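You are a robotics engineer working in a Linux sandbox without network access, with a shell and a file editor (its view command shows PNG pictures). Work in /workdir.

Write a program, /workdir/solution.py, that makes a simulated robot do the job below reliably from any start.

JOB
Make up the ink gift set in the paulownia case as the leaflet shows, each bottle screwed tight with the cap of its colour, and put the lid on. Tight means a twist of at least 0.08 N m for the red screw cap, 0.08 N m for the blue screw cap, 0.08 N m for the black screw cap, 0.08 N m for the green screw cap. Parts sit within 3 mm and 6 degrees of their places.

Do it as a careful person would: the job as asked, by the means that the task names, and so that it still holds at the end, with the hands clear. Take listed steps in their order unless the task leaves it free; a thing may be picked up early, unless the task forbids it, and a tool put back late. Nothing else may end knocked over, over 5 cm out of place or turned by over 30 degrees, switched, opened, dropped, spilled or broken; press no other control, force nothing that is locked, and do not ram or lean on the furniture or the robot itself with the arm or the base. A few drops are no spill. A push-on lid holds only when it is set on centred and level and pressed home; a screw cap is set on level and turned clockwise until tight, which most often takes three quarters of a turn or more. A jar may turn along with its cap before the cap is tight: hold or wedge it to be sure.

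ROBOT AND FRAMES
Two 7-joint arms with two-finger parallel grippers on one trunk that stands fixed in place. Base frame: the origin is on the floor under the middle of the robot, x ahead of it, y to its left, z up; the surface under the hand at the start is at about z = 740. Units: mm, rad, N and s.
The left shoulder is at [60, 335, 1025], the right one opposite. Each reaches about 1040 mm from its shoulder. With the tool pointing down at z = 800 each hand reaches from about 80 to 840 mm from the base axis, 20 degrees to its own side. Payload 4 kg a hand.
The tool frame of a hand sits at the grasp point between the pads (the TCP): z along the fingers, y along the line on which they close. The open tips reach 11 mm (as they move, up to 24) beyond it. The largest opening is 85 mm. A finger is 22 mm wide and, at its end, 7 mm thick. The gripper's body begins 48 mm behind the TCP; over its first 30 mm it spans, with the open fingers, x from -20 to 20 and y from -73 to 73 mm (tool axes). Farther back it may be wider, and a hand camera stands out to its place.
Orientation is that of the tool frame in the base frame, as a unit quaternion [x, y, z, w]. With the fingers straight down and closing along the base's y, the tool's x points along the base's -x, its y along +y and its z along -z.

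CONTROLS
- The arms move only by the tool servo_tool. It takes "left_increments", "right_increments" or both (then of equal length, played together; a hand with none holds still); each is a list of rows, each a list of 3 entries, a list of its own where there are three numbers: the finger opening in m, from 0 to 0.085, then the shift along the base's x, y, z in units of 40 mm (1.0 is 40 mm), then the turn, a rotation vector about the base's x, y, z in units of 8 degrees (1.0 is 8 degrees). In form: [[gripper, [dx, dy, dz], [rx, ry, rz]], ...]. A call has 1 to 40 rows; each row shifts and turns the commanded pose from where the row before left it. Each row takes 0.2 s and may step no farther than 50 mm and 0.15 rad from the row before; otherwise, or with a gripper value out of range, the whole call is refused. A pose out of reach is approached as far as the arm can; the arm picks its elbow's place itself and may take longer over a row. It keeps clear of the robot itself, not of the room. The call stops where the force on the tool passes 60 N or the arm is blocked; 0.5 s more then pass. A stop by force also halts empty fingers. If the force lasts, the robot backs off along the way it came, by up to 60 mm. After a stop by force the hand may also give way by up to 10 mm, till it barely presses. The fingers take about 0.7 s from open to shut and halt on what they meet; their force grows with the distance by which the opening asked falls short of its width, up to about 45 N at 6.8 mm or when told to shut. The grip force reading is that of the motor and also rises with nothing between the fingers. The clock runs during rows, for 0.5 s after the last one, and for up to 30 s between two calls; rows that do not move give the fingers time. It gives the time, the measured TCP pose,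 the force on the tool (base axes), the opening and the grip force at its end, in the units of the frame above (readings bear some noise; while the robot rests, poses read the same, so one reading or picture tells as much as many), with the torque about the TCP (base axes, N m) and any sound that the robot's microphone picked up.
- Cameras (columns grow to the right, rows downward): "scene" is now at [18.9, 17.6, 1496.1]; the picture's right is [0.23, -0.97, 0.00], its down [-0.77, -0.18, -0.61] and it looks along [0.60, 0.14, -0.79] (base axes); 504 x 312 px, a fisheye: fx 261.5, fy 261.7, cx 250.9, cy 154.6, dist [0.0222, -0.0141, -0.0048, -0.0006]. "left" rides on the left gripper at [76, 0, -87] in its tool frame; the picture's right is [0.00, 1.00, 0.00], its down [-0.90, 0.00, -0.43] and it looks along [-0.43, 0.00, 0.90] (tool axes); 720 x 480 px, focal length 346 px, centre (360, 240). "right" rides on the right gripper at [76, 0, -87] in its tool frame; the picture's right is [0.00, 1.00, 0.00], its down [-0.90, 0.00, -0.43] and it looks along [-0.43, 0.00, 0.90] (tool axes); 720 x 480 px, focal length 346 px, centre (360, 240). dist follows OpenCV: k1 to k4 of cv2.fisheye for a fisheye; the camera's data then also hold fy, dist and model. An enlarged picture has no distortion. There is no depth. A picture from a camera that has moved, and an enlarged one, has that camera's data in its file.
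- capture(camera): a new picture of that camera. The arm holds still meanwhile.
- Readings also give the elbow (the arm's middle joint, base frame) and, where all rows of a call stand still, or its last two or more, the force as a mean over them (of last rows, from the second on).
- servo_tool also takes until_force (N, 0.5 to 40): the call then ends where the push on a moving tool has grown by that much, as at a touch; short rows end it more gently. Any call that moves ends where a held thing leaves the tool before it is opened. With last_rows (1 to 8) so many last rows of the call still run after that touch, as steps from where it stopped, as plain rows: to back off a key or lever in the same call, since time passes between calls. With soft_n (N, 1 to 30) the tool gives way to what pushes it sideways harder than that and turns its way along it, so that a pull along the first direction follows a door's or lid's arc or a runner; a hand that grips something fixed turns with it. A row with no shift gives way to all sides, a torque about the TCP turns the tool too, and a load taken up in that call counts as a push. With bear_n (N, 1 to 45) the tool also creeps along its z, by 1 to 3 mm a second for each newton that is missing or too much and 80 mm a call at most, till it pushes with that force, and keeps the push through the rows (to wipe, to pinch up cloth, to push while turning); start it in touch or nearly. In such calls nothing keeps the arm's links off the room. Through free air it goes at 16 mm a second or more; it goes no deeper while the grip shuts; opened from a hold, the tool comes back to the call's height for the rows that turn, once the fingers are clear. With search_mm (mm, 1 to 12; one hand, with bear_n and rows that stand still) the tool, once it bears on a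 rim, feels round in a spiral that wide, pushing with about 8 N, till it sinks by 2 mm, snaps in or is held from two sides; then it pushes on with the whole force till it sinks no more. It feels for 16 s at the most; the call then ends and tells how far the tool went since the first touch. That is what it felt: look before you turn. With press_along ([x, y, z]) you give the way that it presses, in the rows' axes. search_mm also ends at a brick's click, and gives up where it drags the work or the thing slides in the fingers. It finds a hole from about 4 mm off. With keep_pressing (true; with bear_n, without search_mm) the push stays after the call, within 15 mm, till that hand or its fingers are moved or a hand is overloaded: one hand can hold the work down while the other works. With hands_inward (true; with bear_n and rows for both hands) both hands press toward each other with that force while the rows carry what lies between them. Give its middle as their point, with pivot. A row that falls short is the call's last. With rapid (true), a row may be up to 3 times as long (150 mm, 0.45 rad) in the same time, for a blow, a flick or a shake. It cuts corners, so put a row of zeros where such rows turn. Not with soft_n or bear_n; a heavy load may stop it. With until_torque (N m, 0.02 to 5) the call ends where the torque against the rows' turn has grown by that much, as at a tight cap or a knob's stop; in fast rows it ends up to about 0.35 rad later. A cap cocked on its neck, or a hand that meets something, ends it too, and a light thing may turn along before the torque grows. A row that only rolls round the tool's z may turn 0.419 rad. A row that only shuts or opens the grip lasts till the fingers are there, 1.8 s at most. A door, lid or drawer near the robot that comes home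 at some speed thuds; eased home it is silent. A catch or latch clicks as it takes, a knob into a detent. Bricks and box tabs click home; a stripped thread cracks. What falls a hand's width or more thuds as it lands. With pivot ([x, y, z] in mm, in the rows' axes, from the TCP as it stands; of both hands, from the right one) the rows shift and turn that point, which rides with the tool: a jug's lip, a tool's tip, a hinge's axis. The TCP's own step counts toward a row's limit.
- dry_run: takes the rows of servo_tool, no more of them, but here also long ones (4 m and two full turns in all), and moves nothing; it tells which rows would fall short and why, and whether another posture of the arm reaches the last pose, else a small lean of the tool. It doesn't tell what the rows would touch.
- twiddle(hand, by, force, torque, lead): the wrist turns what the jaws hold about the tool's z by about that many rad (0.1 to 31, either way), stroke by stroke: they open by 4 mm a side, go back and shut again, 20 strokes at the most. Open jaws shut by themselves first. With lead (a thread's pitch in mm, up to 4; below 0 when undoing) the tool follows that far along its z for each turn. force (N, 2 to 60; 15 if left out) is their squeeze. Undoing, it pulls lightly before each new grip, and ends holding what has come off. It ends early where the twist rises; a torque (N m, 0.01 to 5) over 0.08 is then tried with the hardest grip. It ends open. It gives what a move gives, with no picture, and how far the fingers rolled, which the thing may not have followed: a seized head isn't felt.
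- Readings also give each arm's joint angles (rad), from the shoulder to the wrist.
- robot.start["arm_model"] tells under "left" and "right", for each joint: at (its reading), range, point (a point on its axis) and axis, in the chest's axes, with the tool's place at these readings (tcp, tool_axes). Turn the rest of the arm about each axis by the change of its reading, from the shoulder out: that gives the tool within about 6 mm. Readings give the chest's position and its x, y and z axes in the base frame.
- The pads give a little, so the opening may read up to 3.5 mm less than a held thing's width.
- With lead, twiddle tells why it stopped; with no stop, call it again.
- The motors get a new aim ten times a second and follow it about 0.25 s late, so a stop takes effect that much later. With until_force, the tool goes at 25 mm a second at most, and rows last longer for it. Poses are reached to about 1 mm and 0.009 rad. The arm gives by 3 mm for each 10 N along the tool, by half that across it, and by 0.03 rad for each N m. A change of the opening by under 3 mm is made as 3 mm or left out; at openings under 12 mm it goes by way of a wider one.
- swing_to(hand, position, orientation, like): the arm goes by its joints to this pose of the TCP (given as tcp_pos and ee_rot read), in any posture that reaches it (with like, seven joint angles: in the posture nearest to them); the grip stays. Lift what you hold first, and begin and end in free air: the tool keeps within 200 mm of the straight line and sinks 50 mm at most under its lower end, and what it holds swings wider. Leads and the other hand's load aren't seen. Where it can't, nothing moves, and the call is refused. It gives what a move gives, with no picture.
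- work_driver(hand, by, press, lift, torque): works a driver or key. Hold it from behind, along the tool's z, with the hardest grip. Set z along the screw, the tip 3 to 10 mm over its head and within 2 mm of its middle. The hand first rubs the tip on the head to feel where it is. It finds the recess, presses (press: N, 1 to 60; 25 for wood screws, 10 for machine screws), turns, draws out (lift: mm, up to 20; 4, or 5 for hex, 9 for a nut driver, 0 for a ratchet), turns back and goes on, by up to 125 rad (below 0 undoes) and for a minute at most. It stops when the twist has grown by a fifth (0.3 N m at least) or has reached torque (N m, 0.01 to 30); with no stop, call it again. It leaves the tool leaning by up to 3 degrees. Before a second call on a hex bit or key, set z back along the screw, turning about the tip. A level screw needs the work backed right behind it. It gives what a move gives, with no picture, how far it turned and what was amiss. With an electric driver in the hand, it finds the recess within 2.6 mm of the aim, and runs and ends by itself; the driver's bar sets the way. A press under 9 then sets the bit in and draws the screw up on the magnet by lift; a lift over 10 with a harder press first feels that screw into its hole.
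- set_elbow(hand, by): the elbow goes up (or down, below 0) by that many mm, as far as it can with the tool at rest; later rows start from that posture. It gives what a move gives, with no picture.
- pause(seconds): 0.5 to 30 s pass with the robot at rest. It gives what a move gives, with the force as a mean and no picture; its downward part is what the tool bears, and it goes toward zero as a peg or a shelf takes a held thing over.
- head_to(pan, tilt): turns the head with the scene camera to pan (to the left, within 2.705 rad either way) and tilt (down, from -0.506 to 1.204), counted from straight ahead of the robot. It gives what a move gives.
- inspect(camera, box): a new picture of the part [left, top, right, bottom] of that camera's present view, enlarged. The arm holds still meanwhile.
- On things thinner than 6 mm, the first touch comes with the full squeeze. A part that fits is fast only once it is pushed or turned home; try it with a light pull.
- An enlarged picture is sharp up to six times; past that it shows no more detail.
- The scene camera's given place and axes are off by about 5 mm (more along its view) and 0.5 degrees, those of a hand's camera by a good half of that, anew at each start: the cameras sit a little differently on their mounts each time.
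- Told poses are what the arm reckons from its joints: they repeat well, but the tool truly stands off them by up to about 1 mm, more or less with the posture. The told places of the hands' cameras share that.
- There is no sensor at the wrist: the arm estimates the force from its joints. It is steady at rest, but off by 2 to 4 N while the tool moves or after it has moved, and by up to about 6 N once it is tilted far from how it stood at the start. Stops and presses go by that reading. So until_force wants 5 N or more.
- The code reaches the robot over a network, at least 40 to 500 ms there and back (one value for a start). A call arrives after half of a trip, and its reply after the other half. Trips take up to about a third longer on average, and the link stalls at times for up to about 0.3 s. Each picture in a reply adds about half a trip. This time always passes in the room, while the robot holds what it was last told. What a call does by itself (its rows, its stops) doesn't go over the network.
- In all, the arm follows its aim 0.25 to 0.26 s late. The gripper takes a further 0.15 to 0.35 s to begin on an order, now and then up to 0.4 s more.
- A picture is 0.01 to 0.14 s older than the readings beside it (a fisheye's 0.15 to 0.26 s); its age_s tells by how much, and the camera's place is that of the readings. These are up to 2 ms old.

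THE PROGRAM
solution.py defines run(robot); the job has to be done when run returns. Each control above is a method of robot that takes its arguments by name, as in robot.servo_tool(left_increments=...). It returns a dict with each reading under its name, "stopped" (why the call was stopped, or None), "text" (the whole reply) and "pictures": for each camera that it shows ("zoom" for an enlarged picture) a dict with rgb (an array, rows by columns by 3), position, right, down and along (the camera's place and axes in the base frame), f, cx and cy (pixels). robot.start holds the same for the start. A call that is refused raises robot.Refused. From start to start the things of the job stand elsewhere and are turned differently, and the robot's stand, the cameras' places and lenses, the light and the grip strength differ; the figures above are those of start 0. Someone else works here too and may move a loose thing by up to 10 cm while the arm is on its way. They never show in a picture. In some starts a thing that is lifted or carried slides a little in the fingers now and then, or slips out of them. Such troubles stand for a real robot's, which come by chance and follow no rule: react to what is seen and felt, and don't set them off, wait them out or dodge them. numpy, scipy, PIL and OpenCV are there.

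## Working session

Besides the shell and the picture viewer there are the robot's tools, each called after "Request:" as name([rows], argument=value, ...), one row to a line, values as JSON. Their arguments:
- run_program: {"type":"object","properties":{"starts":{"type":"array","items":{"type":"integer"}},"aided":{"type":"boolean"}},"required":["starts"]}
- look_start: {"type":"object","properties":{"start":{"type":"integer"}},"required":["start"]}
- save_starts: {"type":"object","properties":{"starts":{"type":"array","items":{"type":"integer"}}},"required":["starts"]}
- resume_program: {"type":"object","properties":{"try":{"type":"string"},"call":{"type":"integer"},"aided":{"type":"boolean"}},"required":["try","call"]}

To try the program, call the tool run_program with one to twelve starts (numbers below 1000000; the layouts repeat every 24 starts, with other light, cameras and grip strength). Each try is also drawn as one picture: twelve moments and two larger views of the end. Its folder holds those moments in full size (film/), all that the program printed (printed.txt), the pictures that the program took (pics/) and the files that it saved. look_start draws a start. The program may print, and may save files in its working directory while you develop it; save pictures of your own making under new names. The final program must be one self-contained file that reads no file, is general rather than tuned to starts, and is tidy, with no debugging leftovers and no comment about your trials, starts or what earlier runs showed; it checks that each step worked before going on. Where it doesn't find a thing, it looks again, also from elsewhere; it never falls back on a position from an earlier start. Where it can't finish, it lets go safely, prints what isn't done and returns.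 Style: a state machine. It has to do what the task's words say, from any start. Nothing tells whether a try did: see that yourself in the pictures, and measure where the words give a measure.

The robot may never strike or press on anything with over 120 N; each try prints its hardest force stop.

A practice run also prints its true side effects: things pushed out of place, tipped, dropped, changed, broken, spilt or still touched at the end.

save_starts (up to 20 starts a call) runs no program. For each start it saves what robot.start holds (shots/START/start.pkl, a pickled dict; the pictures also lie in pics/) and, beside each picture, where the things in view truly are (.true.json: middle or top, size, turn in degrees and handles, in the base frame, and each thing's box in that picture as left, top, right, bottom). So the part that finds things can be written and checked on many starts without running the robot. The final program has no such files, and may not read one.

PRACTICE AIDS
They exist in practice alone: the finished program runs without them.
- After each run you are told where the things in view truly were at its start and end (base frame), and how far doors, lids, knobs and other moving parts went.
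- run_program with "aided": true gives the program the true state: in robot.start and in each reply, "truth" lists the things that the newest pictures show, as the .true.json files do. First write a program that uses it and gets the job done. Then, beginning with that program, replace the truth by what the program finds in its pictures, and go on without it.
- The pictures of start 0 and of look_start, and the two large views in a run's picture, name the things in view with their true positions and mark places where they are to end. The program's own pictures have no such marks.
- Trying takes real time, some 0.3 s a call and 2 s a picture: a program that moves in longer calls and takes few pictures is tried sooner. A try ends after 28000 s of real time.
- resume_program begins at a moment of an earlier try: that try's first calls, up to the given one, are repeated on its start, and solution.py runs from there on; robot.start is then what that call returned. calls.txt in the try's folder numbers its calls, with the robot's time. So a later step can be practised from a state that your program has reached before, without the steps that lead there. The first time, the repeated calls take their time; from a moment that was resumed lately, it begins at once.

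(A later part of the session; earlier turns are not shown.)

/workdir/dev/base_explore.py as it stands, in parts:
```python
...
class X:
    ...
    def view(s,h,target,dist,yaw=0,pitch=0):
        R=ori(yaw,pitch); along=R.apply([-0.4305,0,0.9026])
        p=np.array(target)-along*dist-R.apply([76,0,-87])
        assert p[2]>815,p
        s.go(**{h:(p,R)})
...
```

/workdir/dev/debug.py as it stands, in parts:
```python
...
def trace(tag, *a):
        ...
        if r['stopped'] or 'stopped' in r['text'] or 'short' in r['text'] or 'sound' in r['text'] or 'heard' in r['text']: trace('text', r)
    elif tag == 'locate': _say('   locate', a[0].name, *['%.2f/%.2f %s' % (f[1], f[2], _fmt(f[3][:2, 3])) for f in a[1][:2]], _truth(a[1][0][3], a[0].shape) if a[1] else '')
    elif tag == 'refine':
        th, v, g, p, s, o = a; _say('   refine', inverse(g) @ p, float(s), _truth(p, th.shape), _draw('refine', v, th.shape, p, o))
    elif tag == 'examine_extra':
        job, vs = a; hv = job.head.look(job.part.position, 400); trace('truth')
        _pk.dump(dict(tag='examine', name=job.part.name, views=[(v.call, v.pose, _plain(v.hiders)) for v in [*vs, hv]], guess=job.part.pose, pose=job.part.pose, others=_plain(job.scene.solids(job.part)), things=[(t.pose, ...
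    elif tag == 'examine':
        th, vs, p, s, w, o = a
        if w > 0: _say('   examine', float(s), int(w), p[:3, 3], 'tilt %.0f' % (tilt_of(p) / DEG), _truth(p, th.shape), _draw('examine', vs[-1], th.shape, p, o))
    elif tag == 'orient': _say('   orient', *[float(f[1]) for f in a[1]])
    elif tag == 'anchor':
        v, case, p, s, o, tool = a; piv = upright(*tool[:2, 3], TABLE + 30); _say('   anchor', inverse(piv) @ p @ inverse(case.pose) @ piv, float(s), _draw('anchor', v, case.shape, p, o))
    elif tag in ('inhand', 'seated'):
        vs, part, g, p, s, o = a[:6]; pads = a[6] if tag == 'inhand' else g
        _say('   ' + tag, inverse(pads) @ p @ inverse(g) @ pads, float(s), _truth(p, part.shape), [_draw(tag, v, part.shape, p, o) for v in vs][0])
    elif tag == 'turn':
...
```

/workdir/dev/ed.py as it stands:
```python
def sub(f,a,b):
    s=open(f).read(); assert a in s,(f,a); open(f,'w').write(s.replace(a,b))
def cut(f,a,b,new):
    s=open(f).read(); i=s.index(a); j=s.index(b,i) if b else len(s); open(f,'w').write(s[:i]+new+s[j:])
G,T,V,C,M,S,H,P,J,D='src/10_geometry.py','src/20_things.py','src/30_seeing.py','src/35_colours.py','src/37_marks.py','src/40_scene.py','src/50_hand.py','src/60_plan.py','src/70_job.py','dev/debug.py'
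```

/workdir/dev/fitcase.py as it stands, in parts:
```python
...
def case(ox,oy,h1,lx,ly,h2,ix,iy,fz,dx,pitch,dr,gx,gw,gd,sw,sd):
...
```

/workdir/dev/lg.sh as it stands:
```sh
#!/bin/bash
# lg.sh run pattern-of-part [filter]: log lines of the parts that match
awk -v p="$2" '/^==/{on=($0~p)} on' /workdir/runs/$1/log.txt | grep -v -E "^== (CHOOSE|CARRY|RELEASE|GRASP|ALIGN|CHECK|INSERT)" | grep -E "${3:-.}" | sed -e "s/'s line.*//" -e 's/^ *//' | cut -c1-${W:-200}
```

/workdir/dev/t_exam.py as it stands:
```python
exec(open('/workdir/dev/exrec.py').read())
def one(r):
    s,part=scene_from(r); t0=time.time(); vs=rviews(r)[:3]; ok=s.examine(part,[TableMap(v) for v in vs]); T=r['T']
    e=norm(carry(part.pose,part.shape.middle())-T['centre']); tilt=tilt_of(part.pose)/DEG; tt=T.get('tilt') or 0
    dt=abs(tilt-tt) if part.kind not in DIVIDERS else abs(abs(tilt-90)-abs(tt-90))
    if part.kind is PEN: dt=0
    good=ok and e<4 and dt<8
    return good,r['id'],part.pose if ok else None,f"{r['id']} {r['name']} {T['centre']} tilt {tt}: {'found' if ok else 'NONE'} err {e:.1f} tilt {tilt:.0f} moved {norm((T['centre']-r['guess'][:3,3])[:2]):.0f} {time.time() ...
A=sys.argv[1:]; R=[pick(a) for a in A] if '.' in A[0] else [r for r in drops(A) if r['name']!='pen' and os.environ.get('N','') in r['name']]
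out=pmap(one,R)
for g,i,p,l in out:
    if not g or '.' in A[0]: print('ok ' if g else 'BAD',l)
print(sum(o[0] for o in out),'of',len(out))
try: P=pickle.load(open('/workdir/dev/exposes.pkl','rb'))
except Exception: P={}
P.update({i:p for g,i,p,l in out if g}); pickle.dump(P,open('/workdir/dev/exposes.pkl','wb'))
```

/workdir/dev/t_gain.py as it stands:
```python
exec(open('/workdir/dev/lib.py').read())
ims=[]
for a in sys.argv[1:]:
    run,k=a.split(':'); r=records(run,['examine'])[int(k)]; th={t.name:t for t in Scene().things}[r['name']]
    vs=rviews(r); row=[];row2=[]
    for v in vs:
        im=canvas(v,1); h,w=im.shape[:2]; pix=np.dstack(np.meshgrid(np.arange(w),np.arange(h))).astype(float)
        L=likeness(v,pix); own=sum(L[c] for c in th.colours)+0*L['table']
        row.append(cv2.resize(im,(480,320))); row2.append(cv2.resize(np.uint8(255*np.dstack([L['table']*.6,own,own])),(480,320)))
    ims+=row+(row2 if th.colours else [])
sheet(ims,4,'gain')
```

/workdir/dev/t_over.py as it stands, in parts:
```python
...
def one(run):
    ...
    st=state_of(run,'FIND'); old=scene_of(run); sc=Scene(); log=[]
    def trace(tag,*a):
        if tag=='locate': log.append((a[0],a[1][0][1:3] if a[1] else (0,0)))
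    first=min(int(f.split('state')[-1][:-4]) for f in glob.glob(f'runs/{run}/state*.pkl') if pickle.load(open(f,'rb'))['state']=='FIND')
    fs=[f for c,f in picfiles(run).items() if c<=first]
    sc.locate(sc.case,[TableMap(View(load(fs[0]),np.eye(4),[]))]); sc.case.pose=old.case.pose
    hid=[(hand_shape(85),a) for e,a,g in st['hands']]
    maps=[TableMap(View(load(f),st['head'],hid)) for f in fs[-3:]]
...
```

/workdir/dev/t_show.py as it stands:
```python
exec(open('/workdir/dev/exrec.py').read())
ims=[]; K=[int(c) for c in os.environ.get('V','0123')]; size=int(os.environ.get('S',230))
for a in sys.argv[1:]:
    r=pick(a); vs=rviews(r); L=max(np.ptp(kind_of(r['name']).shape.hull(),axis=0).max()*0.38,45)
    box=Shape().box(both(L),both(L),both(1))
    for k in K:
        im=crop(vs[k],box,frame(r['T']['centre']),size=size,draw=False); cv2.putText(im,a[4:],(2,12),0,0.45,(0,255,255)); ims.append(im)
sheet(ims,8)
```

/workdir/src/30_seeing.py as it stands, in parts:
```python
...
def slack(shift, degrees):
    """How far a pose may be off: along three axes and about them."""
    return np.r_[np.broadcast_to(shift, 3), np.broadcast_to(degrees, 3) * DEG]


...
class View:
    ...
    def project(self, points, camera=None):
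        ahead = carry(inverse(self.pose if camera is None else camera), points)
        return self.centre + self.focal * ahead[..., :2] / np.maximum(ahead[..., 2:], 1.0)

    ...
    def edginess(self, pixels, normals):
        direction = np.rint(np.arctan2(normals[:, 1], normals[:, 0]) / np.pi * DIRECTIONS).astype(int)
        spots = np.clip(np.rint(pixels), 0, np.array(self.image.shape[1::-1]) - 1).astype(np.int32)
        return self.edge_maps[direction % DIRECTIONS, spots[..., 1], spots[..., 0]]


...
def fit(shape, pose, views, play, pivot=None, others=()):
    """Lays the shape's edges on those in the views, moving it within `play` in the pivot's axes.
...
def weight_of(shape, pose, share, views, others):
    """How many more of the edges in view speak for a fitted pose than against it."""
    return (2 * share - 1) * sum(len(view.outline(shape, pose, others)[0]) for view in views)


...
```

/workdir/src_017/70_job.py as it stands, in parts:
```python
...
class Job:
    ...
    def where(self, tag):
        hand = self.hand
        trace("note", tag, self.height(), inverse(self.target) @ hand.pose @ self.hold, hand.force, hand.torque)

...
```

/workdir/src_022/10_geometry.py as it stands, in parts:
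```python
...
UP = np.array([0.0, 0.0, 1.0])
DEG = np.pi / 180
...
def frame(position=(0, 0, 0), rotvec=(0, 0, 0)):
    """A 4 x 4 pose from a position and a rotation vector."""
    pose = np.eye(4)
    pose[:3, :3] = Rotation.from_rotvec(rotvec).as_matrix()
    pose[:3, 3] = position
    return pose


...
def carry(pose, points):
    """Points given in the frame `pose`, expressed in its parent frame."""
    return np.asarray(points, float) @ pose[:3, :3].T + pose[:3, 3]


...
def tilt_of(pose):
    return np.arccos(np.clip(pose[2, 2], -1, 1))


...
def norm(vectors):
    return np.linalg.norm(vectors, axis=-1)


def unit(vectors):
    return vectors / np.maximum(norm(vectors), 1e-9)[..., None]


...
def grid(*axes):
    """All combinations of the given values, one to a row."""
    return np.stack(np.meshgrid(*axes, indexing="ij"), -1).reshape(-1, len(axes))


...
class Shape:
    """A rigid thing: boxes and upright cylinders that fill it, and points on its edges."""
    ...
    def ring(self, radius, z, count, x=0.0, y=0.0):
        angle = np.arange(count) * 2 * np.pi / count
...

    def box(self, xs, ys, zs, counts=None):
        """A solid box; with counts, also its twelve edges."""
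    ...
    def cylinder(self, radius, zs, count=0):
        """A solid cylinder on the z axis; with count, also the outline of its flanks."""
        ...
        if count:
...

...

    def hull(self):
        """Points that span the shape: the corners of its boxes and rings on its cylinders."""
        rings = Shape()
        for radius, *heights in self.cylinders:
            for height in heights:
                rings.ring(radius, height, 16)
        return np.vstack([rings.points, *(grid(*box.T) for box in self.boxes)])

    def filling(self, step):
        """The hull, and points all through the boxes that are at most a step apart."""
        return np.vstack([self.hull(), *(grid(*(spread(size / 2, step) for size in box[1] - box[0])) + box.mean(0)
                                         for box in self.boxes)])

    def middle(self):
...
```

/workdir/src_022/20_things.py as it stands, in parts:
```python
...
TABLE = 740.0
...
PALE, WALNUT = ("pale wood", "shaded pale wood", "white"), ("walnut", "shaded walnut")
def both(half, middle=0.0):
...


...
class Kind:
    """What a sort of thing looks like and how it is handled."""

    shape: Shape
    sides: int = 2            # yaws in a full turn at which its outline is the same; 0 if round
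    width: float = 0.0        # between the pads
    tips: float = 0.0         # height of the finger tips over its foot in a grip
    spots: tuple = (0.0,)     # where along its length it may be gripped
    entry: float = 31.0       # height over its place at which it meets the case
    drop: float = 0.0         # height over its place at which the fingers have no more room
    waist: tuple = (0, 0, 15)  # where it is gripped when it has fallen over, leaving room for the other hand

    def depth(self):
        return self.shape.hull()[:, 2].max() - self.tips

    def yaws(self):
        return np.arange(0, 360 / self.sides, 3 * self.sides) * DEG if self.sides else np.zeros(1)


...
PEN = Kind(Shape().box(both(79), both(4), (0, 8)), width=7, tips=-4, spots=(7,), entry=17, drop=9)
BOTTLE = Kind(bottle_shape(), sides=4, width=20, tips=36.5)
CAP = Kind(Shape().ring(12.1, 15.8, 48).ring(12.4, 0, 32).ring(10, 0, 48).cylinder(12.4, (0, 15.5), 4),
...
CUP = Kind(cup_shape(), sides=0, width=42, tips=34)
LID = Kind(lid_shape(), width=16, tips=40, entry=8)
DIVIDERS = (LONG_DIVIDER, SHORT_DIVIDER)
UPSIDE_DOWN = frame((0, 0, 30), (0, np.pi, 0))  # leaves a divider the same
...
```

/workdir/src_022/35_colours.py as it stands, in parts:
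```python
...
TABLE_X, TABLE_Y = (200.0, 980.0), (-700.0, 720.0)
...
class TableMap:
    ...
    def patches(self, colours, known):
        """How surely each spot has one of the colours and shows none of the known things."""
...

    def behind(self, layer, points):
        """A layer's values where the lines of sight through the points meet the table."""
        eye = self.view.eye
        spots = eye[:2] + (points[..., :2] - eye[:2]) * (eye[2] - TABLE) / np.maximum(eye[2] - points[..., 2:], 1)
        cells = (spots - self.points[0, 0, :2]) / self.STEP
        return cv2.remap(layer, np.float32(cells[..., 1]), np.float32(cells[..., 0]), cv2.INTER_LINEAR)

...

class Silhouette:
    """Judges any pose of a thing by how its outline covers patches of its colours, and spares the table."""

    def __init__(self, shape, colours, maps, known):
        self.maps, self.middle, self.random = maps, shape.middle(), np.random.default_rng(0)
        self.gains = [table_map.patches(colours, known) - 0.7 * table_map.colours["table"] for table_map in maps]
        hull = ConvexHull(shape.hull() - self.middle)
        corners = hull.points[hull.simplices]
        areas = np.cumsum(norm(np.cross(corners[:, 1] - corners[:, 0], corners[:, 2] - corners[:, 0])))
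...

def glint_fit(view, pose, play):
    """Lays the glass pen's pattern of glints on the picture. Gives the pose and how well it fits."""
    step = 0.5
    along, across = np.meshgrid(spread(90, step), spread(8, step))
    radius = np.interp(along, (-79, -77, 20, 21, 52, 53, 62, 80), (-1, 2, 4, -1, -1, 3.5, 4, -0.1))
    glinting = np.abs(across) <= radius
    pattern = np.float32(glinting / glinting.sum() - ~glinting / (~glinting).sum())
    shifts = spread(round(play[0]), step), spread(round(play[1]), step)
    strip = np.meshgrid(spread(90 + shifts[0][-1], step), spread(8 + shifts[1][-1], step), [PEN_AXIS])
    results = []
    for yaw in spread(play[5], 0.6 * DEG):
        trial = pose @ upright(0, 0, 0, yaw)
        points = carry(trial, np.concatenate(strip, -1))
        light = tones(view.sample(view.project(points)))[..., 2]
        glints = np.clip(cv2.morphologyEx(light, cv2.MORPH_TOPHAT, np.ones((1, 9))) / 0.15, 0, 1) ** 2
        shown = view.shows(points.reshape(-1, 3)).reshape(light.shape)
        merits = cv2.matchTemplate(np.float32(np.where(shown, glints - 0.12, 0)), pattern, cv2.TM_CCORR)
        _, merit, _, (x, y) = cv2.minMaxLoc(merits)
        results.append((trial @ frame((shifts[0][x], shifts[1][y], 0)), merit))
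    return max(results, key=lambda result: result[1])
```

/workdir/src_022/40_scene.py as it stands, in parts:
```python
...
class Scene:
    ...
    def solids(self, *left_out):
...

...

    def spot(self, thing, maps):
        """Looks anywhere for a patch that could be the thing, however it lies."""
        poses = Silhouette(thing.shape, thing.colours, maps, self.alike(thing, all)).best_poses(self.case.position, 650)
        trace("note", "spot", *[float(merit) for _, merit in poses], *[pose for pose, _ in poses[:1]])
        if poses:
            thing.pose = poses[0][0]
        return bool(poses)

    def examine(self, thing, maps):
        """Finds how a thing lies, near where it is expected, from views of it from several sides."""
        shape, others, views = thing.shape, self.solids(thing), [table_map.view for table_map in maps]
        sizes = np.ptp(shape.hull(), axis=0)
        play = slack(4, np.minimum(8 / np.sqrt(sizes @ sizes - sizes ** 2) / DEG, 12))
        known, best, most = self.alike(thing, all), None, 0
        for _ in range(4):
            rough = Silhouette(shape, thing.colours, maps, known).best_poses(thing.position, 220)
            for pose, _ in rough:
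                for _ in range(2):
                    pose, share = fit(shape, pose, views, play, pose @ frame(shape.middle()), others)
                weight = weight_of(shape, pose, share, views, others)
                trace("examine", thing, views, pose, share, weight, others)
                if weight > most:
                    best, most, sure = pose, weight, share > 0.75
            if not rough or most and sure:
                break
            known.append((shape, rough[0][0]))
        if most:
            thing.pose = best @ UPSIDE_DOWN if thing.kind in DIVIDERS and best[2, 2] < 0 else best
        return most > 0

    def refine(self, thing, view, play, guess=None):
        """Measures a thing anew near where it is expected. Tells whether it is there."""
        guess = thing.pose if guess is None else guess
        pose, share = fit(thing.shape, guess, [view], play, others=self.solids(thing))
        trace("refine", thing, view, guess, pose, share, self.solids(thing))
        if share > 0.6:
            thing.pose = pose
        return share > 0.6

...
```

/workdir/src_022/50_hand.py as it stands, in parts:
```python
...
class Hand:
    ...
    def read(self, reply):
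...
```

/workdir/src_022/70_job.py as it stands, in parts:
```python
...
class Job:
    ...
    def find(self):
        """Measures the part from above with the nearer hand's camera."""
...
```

View /workdir/view/a.jpg

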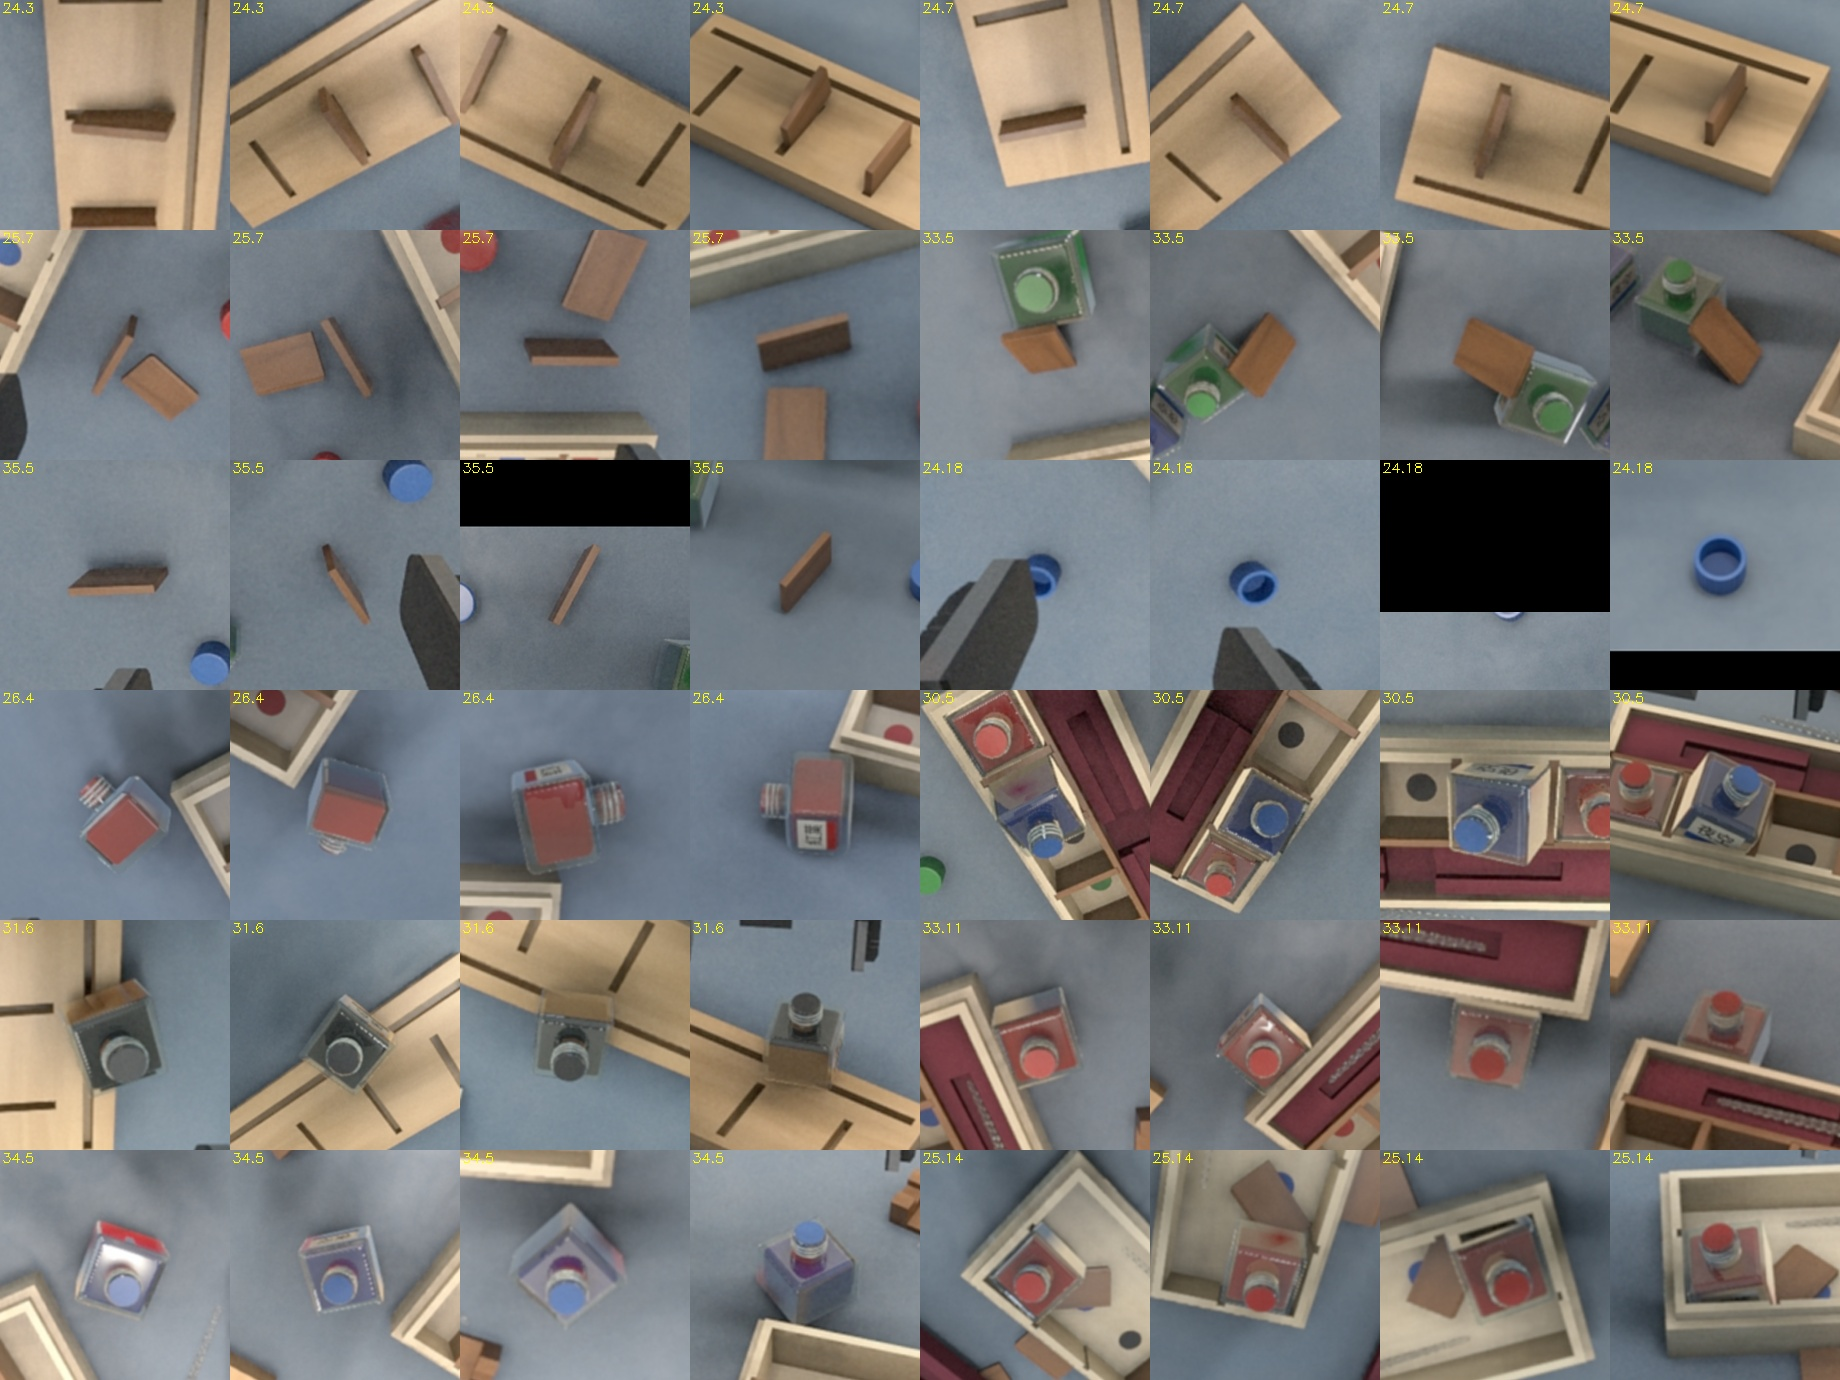

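```bash
cd /workdir; export OMP_NUM_THREADS=1 OPENBLAS_NUM_THREADS=1; V=13 python3 dev/t_show.py 022.{26.3,27.2,32.4,35.9,27.0,28.0,29.0,31.0,33.0,27.9,28.3,31.11,24.0,25.0,24.14,34.1}
```

```text
(no output)
```

View /workdir/view/a.jpg

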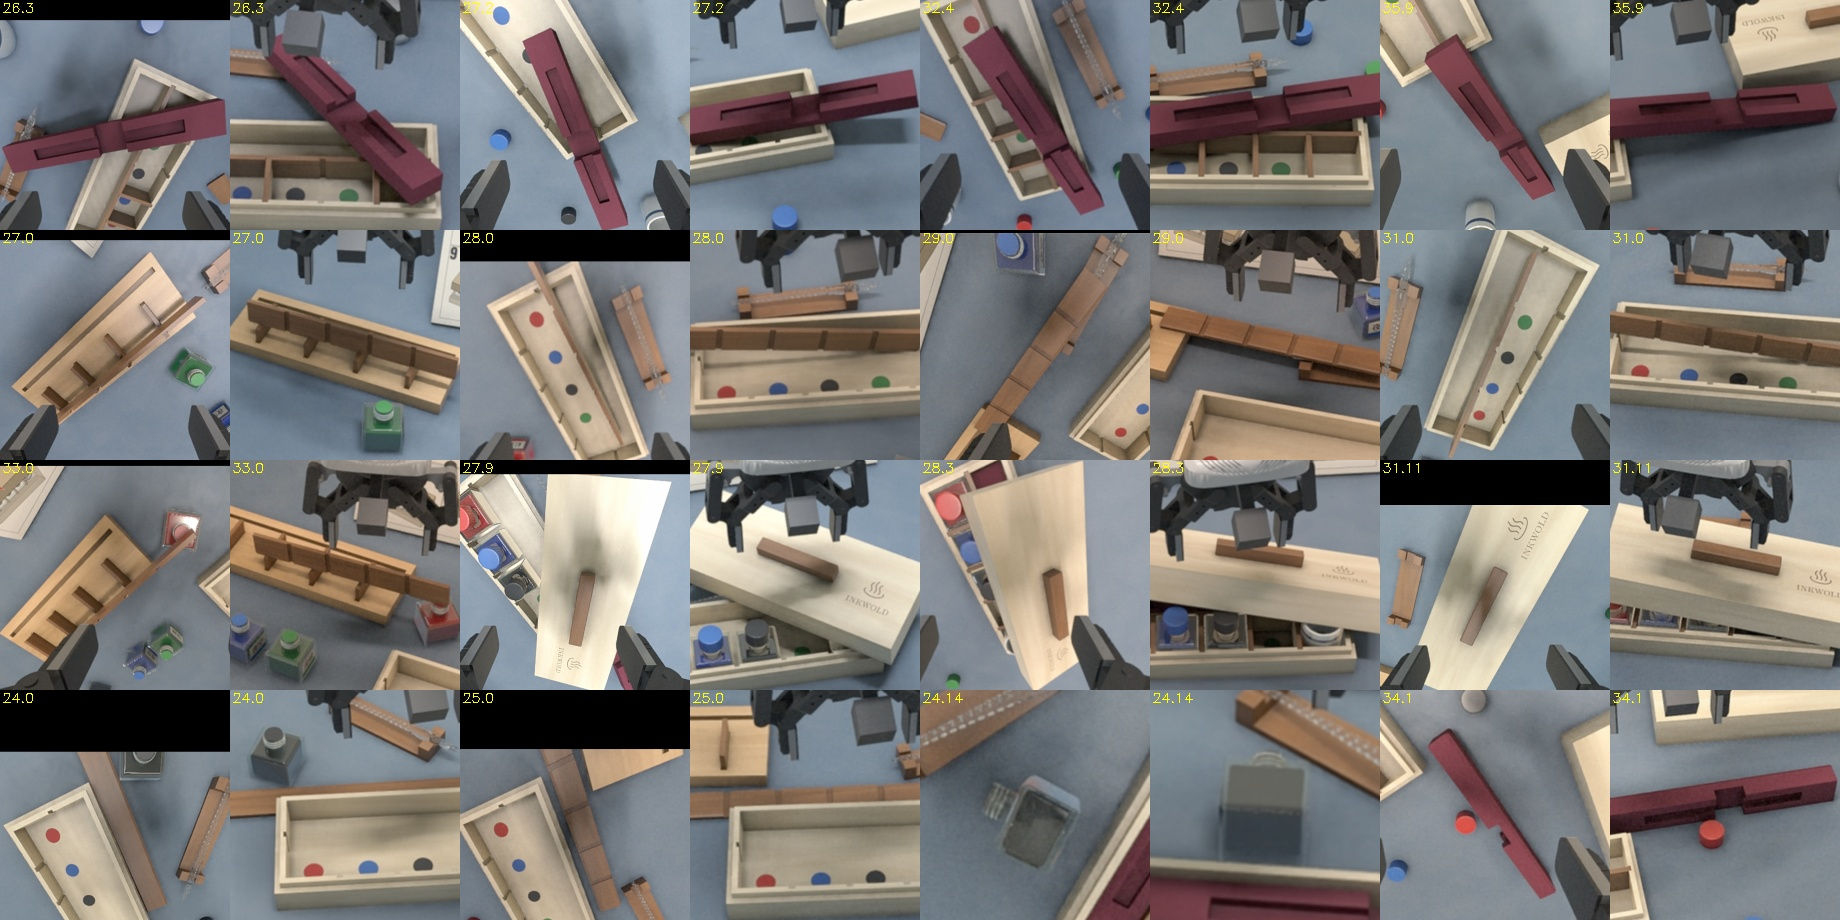

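```bash
cd /workdir; export OMP_NUM_THREADS=1 OPENBLAS_NUM_THREADS=1; python3 - <<'E'
exec(open('dev/ed.py').read())
cut(C,"class Silhouette:","def glint_fit" if "def glint_fit" in open(C).read() else None,'''def surface_of(shape, count, random):
    """Points spread evenly over a shape's hull, and the normals there."""
    hull = ConvexHull(shape.hull())
    corners = hull.points[hull.simplices]
    areas = np.cumsum(norm(np.cross(corners[:, 1] - corners[:, 0], corners[:, 2] - corners[:, 0])))
    faces = np.searchsorted(areas, (np.arange(count) + 0.5) / count * areas[-1])
    return np.einsum("ij,ijk->ik", random.dirichlet((1, 1, 1), count), corners[faces]), hull.equations[faces, :3]


class Relief:
    """The height of the table and of the things that stand on it."""

    def __init__(self, solids):
        self.corner = np.array([TABLE_X[0], TABLE_Y[0]])
        self.heights = np.full((int(np.ptp(TABLE_Y)), int(np.ptp(TABLE_X))), TABLE, np.float32)
        pieces = [carry(pose, piece) for shape, pose in solids for piece in shape.pieces()]
        for piece in sorted(pieces, key=lambda piece: piece[:, 2].max()):
            cv2.fillConvexPoly(self.heights, cv2.convexHull(np.int32(piece[:, :2] - self.corner)), piece[:, 2].max())

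    def gaps(self, points):
        """How far the points are over it."""
        return points[..., 2] - cv2.remap(self.heights, np.float32(points[..., :2] - self.corner), None,
                                          cv2.INTER_NEAREST, borderMode=cv2.BORDER_REPLICATE)


class Silhouette:
    """Judges any pose of a thing by how it covers patches of its colours and rests on what is there."""

    def __init__(self, thing, maps, others):
        self.maps, self.middle, self.random = maps, thing.shape.middle(), np.random.default_rng(0)
        self.hull = thing.shape.hull() - self.middle
        self.relief = Relief([(other.shape, other.pose) for other in others])
        self.faces = []
        for shape, colours in [(thing.shape, thing.colours), *thing.kind.marks]:
            colours = colours or thing.colours
            alike = [(other.shape, other.pose) for other in others if {*other.colours} <= {*colours}]
            points, normals = surface_of(shape, 150, self.random)
            self.faces.append((points - self.middle, normals, [table_map.gain(colours, alike) for table_map in maps]))

    def merits(self, places, turns):
        """Near 1 for each view that a pose fits. Places are of the middle, and get lifted out of the table."""
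        back = turns.inv().as_matrix()
        places[:, 2] = np.maximum(places[:, 2], TABLE - (self.hull @ back)[..., 2].min(1))
        merits, floating = 0, np.inf
        for points, normals, gains in self.faces:
            points = places[:, None] + points @ back
            gaps = self.relief.gaps(points)
            floating = np.minimum(floating, np.maximum(gaps.min(1), 0))
            for table_map, gain in zip(self.maps, gains):
                facing = np.abs(turns.apply(unit(table_map.view.eye - places), inverse=True) @ normals.T)
                merits += 2 * (facing * np.where(gaps > -2, table_map.behind(gain, points), -0.1)).mean(1)
        return merits / len(self.faces) - floating / 200

    def seeds(self, near, radius, count):
        """Places on the lines of sight to the patches around a point."""
        places = []
        for table_map, gain in zip(self.maps, self.faces[-1][2]):
            spots = table_map.points[(gain > 0.3) & (norm(table_map.points[..., :2] - near[:2]) < radius)]
            if len(spots):
                spots = self.random.choice(spots, count // len(self.maps))
                rays = table_map.view.eye - spots
                places.append(spots + rays / rays[:, 2:] * self.random.uniform(-10, 70, (len(spots), 1)))
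        return np.vstack([near + self.random.normal(0, 30, (count // 4, 3)), *places])

    def climb(self, places, lying):
        """Climbs from the places to the best pose that lies about that way. Gives the merit and the pose."""
        sizes = np.ptp(self.hull, axis=0)
        levers = np.sqrt(sizes @ sizes - sizes ** 2) / 2
        turns = Rotation.from_rotvec(self.random.uniform(-np.pi, np.pi, (len(places), 1)) * UP) * lying
        merits = self.merits(places, turns)
        for step, climbers in zip(np.geomspace(10, 0.5, 30), np.geomspace(150, 4, 30).astype(int)):
            parents = np.repeat(np.argsort(-merits)[:climbers], 600 // climbers).reshape(climbers, -1)
            moves = self.random.normal(0, step, (*parents.shape, 6)) * self.random.integers(0, 2, (*parents.shape, 6))
            moves[:, 0] = 0
            places = (places[parents] + moves[..., :3]).reshape(-1, 3)
            turns = turns[parents.ravel()] * Rotation.from_rotvec(moves[..., 3:].reshape(-1, 3) / levers)
            leans = norm(turns.apply(lying.apply(UP, inverse=True)) - UP)
            merits = (self.merits(places, turns) - 0.3 * leans - (leans > 0.9)).reshape(parents.shape)
            best = merits.argmax(1) + np.arange(climbers) * parents.shape[1]
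            places, turns, merits = places[best], turns[best], merits.max(1)
        best = merits.argmax()
        return merits[best], frame(places[best], turns[best].as_rotvec()) @ frame(-self.middle)

    def best_poses(self, near, radius):
        """The best pose around a point for each side that the thing may lie on, as (merit, pose)."""
        finds = [self.climb(self.seeds(near, radius, 6000), Rotation.from_rotvec(np.array(tip) * 90 * DEG))
                 for tip in ((0, 0, 0), (1, 0, 0), (2, 0, 0), (3, 0, 0), (0, 1, 0))]
        least = max(0.08, 0.5 * max(merit for merit, _ in finds))
        return sorted((find for find in finds if find[0] > least), key=lambda find: -find[0])


''')
sub(C,'''    def behind(self''','''    def gain(self, colours, known):
        """How much each spot speaks for a thing of the colours, or against it."""
        foreign = 1 - sum(self.colours[colour] for colour in colours)
        return self.patches(colours, known) - 0.35 * foreign * self.shown - 0.4 * self.colours["table"] - 0.05

    def behind(self''')
cut(G,"    def hull(self):","    def filling",'''    def pieces(self):
        """For each box and cylinder, points that span it."""
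        return [*(Shape().ring(radius, low, 16).ring(radius, high, 16).points for radius, low, high in self.cylinders),
                *(grid(*box.T) for box in self.boxes)]

    def hull(self):
        return np.vstack(self.pieces())

''')
sub(T,"    waist: tuple","    marks: tuple = ()         # pieces of it that show well, as (shape, colours other than its own)\n    waist: tuple")
sub(T,"sides=4, width=20, tips=36.5)","sides=4, width=20, tips=36.5, marks=((Shape().cylinder(8.4, (48, 50)), None),))")
sub(T,"tips=40, entry=8)","tips=40, entry=8, marks=((Shape().box(both(45), both(8), (38, 52)), WALNUT),))")
cut(S,"    def spot(self","    def refine(self",'''    def spot(self, thing, maps):
        """Looks anywhere for a patch that could be the thing, however it lies."""
        finds = Silhouette(thing, maps, self.others(thing)).best_poses(self.case.position, 650)
        trace("note", "spot", *[float(merit) for merit, _ in finds], *[pose for _, pose in finds[:1]])
        if finds:
            thing.pose = finds[0][1]
        return bool(finds)

    def examine(self, thing, maps):
        """Finds how a thing lies, near where it is expected, from views of it from several sides."""
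        shape, others, views = thing.shape, self.solids(thing), [table_map.view for table_map in maps]
        sizes = np.ptp(shape.hull(), axis=0)
        play = slack(4, np.minimum(8 / np.sqrt(sizes @ sizes - sizes ** 2) / DEG, 12))
        known = [other for other in self.things if other is not thing and other.pose is not None]
        best, most = None, 0
        for _ in range(3):
            rough = Silhouette(thing, maps, known).best_poses(thing.position, 220)
            for merit, pose in rough:
                for _ in range(2):
                    pose, share = fit(shape, pose, views, play, pose @ frame(shape.middle()), others)
                weight = weight_of(shape, pose, share, views, others)
                trace("examine", thing, views, pose, share, weight, others, merit)
                if weight > most:
                    best, most, sure = pose, weight, share > 0.7
            if not rough or most and sure:
                break
            known.append(dataclasses.replace(thing, pose=rough[0][1]))
        if most:
            thing.pose = best @ UPSIDE_DOWN if thing.kind in DIVIDERS and best[2, 2] < 0 else best
        return most > 0

''')
sub(D,"th, vs, p, s, w, o = a","th, vs, p, s, w, o, m = a")
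sub('dev/t_exam.py',"def one(r):\n","LOG=[]\ndef trace(tag,*a):\n    if tag=='examine': LOG.append((a[6],a[3],a[4],carry(a[2],a[0].shape.middle()),tilt_of(a[2])/DEG))\ndef one(r):\n    LOG.clear()\n")
sub('dev/t_exam.py','''{time.time()-t0:.0f}s"''','''{time.time()-t0:.0f}s"+('' if good else '\\n      '+' | '.join('m%.2f s%.2f w%d e%.0f t%.0f'%(m,sh,w,norm(c-T['centre']),t) for m,sh,w,c,t in LOG[:6]))''')
sub('dev/t_exam.py',"if not g or '.' in A[0]:","if not g:")
E
grep -n "def glint_fit" src/*.py; echo 022.{24.3,24.7,24.18,25.7,25.13,25.14,26.3,26.4,27.0,27.2,27.9,28.0,28.3,29.0,29.6,30.5,30.6,31.0,31.6,31.11,32.4,33.0,33.5,33.11,34.1,34.5,35.5,35.9} > dev/hard.txt; time python3 dev/t_exam.py $(cat dev/hard.txt)
```

```text
src/35_colours.py:213:def glint_fit(view, pose, play):
BAD 022.24.3 short divider 2 [677.0, 324.0, 768.0] tilt 16: found err 64.6 tilt 22 moved 2 11s
      m2.41 s0.30 w-143 e23 t96 | m2.33 s0.37 w-89 e12 t99 | m2.10 s0.46 w-22 e5 t142 | m2.09 s0.45 w-32 e4 t45 | m2.02 s0.43 w-36 e9 t112 | m0.98 s0.63 w31 e87 t89
BAD 022.24.7 short divider 4 [656.0, 206.0, 763.0] tilt 0: found err 123.0 tilt 15 moved 3 10s
      m1.86 s0.28 w-130 e4 t85 | m1.77 s0.30 w-147 e7 t82 | m1.60 s0.47 w-15 e6 t28 | m1.58 s0.52 w10 e4 t146 | m1.47 s0.47 w-16 e7 t113 | m1.46 s0.37 w-62 e130 t98
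BAD 022.24.18 blue cap [429.0, -1.0, 749.0] tilt 178: found err 5.2 tilt 180 moved 145 5s
      m1.01 s0.89 w96 e5 t4 | m0.93 s0.95 w120 e5 t180 | m0.92 s0.57 w29 e8 t80 | m0.91 s0.58 w32 e8 t79 | m0.88 s0.56 w24 e10 t84
BAD 022.25.7 short divider 4 [476.0, 5.0, 755.0] tilt 0: found err 186.4 tilt 83 moved 73 14s
      m1.74 s0.65 w68 e214 t94 | m1.73 s0.63 w55 e214 t87 | m1.59 s0.48 w-10 e195 t14 | m1.57 s0.54 w18 e204 t165 | m1.18 s0.46 w-21 e196 t152 | m1.28 s0.62 w47 e191 t82
BAD 022.26.4 red bottle [467.0, 182.0, 761.0] tilt 90: found err 82.6 tilt 177 moved 47 19s
      m2.48 s0.33 w-145 e9 t12 | m2.22 s0.31 w-71 e22 t172 | m1.84 s0.32 w-80 e17 t139 | m1.82 s0.35 w-55 e15 t135 | m1.78 s0.32 w-153 e9 t38 | m1.73 s0.54 w11 e83 t177
BAD 022.27.0 long divider [746.0, 228.0, 793.0] tilt 0: found err 8.3 tilt 13 moved 15 12s
      m1.35 s0.48 w-12 e31 t97 | m1.32 s0.39 w-90 e33 t82 | m1.15 s0.66 w111 e8 t167 | m1.09 s0.42 w-81 e19 t20 | m0.13 s0.67 w84 e77 t6 | m0.12 s0.53 w16 e65 t179
BAD 022.27.9 lid [646.0, -119.0, 813.0] tilt 13: found err 6.4 tilt 3 moved 32 20s
      m2.15 s0.50 w4 e6 t3 | m1.71 s0.31 w-152 e11 t45 | m1.65 s0.34 w-64 e28 t175 | m1.61 s0.34 w-116 e25 t95 | m0.45 s0.39 w-100 e12 t4 | m0.43 s0.40 w-49 e35 t91
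BAD 022.29.0 long divider [691.0, 174.0, 762.0] tilt 90: found err 16.0 tilt 89 moved 66 5s
      m1.73 s0.73 w177 e16 t89 | m1.71 s0.61 w91 e19 t91 | m1.39 s0.75 w173 e13 t89 | m1.36 s0.63 w104 e23 t91
BAD 022.31.6 black bottle [720.0, 325.0, 783.0] tilt 0: NONE err 75.2 tilt 0 moved 51 20s
      m2.57 s0.44 w-47 e4 t4 | m2.49 s0.43 w-24 e21 t168 | m2.06 s0.47 w-11 e19 t150 | m2.04 s0.36 w-52 e20 t141 | m2.03 s0.41 w-37 e19 t144 | m0.37 s0.33 w-15 e207 t91
19 of 28
real	2m17.064s
user	4m19.940s
sys	0m5.629s
```

```bash
cd /workdir; export OMP_NUM_THREADS=1 OPENBLAS_NUM_THREADS=1; sed -i 's/(480,320)/(360,240)/g; s/for v in vs:/for v in vs[:2]:/' dev/t_gain.py; python3 dev/t_gain.py 022_start24:7 022_start25:7 022_start26:4 022_start27:0 022_start27:9
```

```text
(no output)
```

View /workdir/view/gain.jpg

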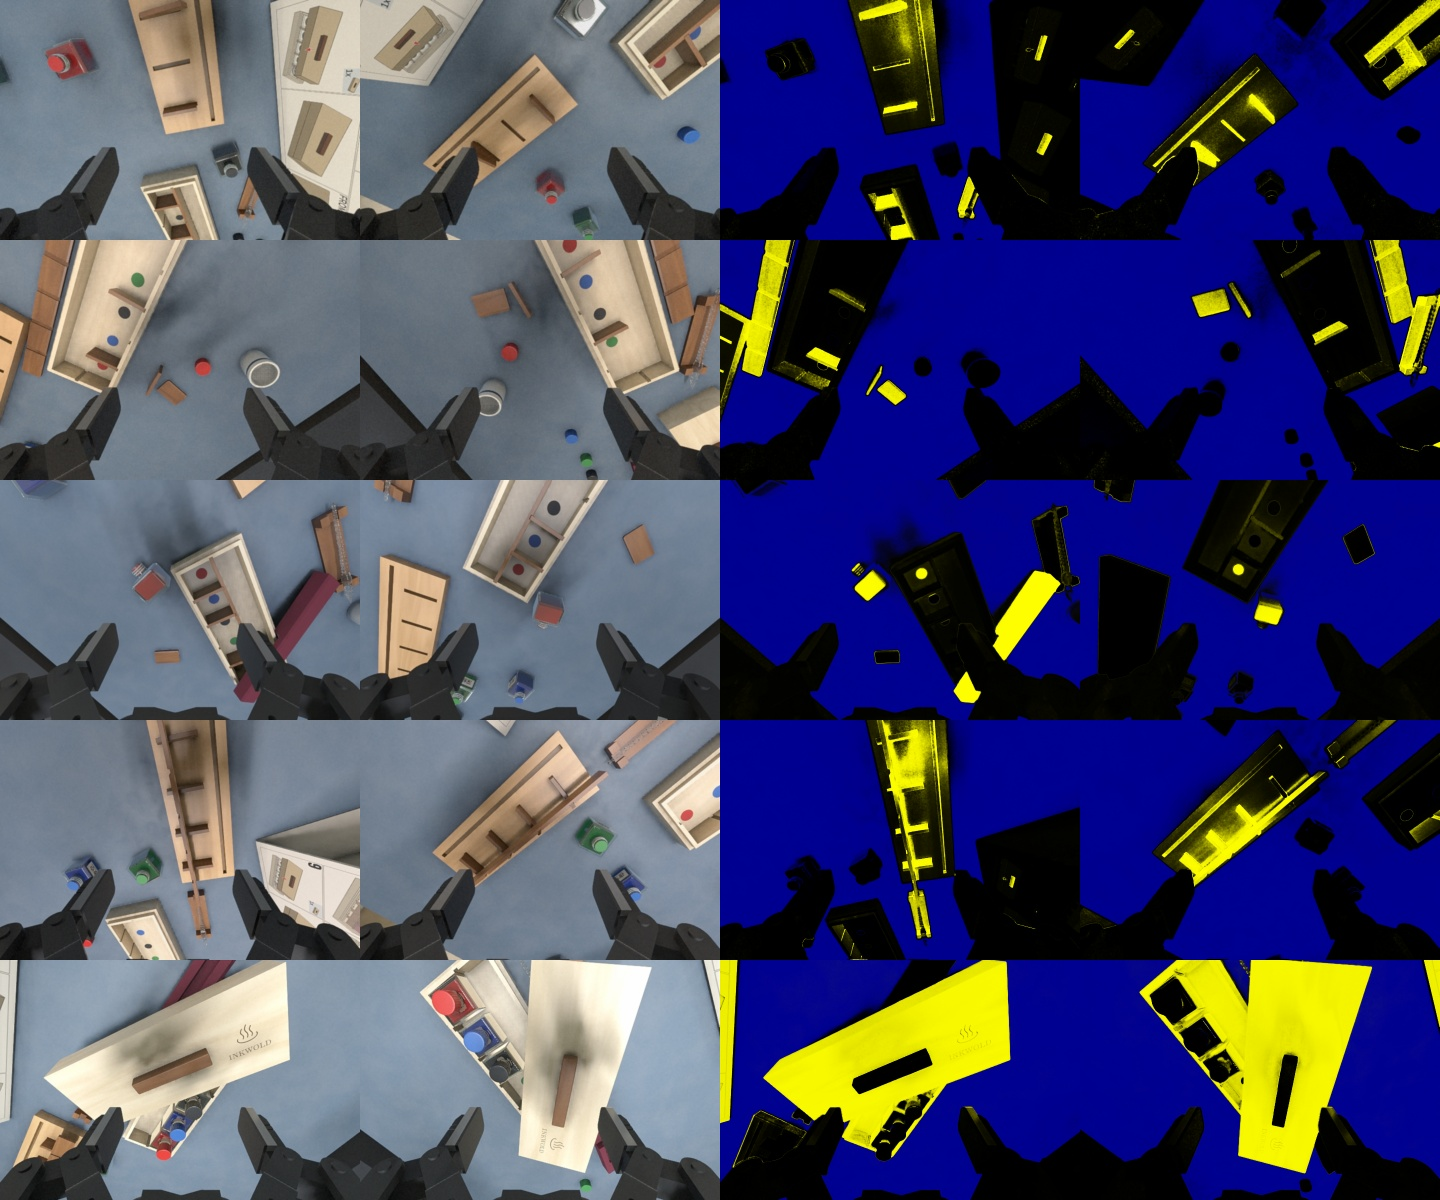

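```bash
cd /workdir; export OMP_NUM_THREADS=1 OPENBLAS_NUM_THREADS=1; python3 - <<'E'
exec(open('dev/ed.py').read())
sub(V,"np.arctan2(normals[:, 1], normals[:, 0])","np.arctan2(normals[..., 1], normals[..., 0])")
sub(C,'''        self.faces = []
''','''        self.sights = unit(self.random.normal(size=(300, 3)))
        edges = [np.stack(thing.shape.edges(self.middle + 300 * sight)) for sight in self.sights]
        self.edges = np.stack([edge[:, np.arange(64) * edge.shape[1] // 64] for edge in edges], 1)
        self.edges[0] -= self.middle
        self.faces = []
''')
sub(C,'''        return merits / len(self.faces) - floating / 200
''','''        return (merits / len(self.faces) - floating / 200
                + EW * sum(self.edginess(table_map.view, places, back) - 0.15 for table_map in self.maps))

    def edginess(self, view, places, back):
        """For each pose, how clearly the view shows edges along those of the thing."""
        sights = (np.einsum("ijk,ik->ij", back, view.eye - places) @ self.sights.T).argmax(1)
        offsets, tangents = self.edges[:, sights] @ back
        pixels = view.project(places[:, None] + offsets)
        along = view.project(places[:, None] + offsets + tangents) - pixels
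        return view.edginess(pixels, along[..., ::-1] * (1, -1)).mean(1)
''')
sub(C,"def surface_of","EW = float(__import__('os').environ.get('EW', 3))\n\n\ndef surface_of")
E
echo 022.{24.3,24.7,26.4,27.0,27.9,29.0,31.6,33.5} > dev/hard2.txt;  time python3 dev/t_exam.py $(cat dev/hard2.txt)
```

```text
8 of 8
real	0m49.508s
user	1m35.658s
sys	0m0.918s
```

```bash
cd /workdir; export OMP_NUM_THREADS=1 OPENBLAS_NUM_THREADS=1; time python3 dev/t_exam.py 022
```

```text
Still running in the background as job /tmp/bash_jobs.1000/616e724e9530 (pid 8584).
```

```bash
cd /workdir; grep -n -B3 -A1 "WIDE" runs/022_start26/log.txt | cut -c1-170 | head -40; grep -h WIDE runs/022_start*/log.txt | wc -l; W=200 dev/lg.sh 022_start34 'pen bed' | grep -v -E "^(rough|anchor|register|ends|inhand|dip|seated|locate)" | sed -n 8,24p
```

```text
546-   closed 24.60 [-2.10 0.90 -0.60] [0.12 0.09 0.30 0.11 -0.04 0.15]
547-== HAND_OVER black cap call 750 t 1339
548-   handover [0.18 1.07 0.00 2.05 -1.75 1.56 3.12] [-0.16 1.07 0.00 2.05 -1.41 1.57 -1.50]
549:   WIDE [74.0, 340.2, 1445.2] [396.0, -577.1, 966.0]
550-   refine [-1.61 0.10 -0.97 -1.03 -0.30 -0.01] 0.87 T:[-1.47 0.78 -0.76] yaw 159.9 tilt 90 d183
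551-   closed 25.00 [1.30 1.80 -0.90] [-0.13 0.24 0.17 -0.07 0.28 -0.09]
552:   WIDE [423.1, 420.9, 1218.1] [364.0, -621.3, 1011.1]
553:   WIDE [423.1, 420.9, 1218.1] [336.1, -636.9, 1106.0]
554-   the right upper arm leant on something, up to 52 N / stops so far: 1 / stopped in row 4 (right hand): the arm was blocked; the commanded pose is now the measured o
555-   INTERRUPTED Blocked()
556-== HAND_OVER black cap call 764 t 1370
557:   WIDE [423.1, 420.9, 1218.1] [331.9, -637.1, 1120.1]
558-   the right upper arm leant on something, up to 24 N / stops so far: 2 / stopped in row 2 (right hand): the arm was blocked; the commanded pose is now the measured o
12
SLIP [634.0 -116.3 812.4 -0.08 -0.08 -90.8]
== EXAMINE pen bed call 307 t 508
TRUTH flocked pen bed [637.0, -178.0, 757.0] -89.00 90
examine 0.79 214 [623.2 -178.2 757.4] tilt 99 T:[-1.92 0.05 -1.49] yaw -179.7 tilt 90 d103
examine 0.71 167 [649.6 -177.7 756.0] tilt 90 T:[0.64 0.08 -1.05] yaw -179.9 tilt 90 d104
examine 0.60 50 [633.3 -177.6 772.7] tilt 171 T:[-5.63 0.40 3.83] yaw 179.7 tilt 90 d105
orient 214.10 221.62
grasp right [638.6 -217.8 772.8] -88.90 [8.91 0.00 -0.00] False
refine [-0.24 0.53 -0.41 0.00 -0.01 0.06] 0.66 T:[-2.43 0.40 -1.99] yaw 0.3 tilt 90 d106
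closed 23.90 [-1.30 -1.00 -0.20] [-0.24 -0.70 0.39 -0.01 0.15 0.19]
== HAND_OVER pen bed call 330 t 550
handover [0.40 0.57 0.00 1.82 -1.15 0.81 -2.69] [0.08 0.40 0.00 2.12 -1.07 0.94 0.71]
refine [3.20 -1.28 -2.41 4.94 0.23 -0.05] 0.48 T:[2.55 0.13 -1.75] yaw 0.8 tilt 135 d107
== STAGE pen bed call 342 t 577
staged [310.6 60.4 753.5 -90.0 0.65 -0.61] [-2.80 -0.70 4.40]
== FIND pen bed call 351 t 602
== SEARCH pen bed call 360 t 621
```

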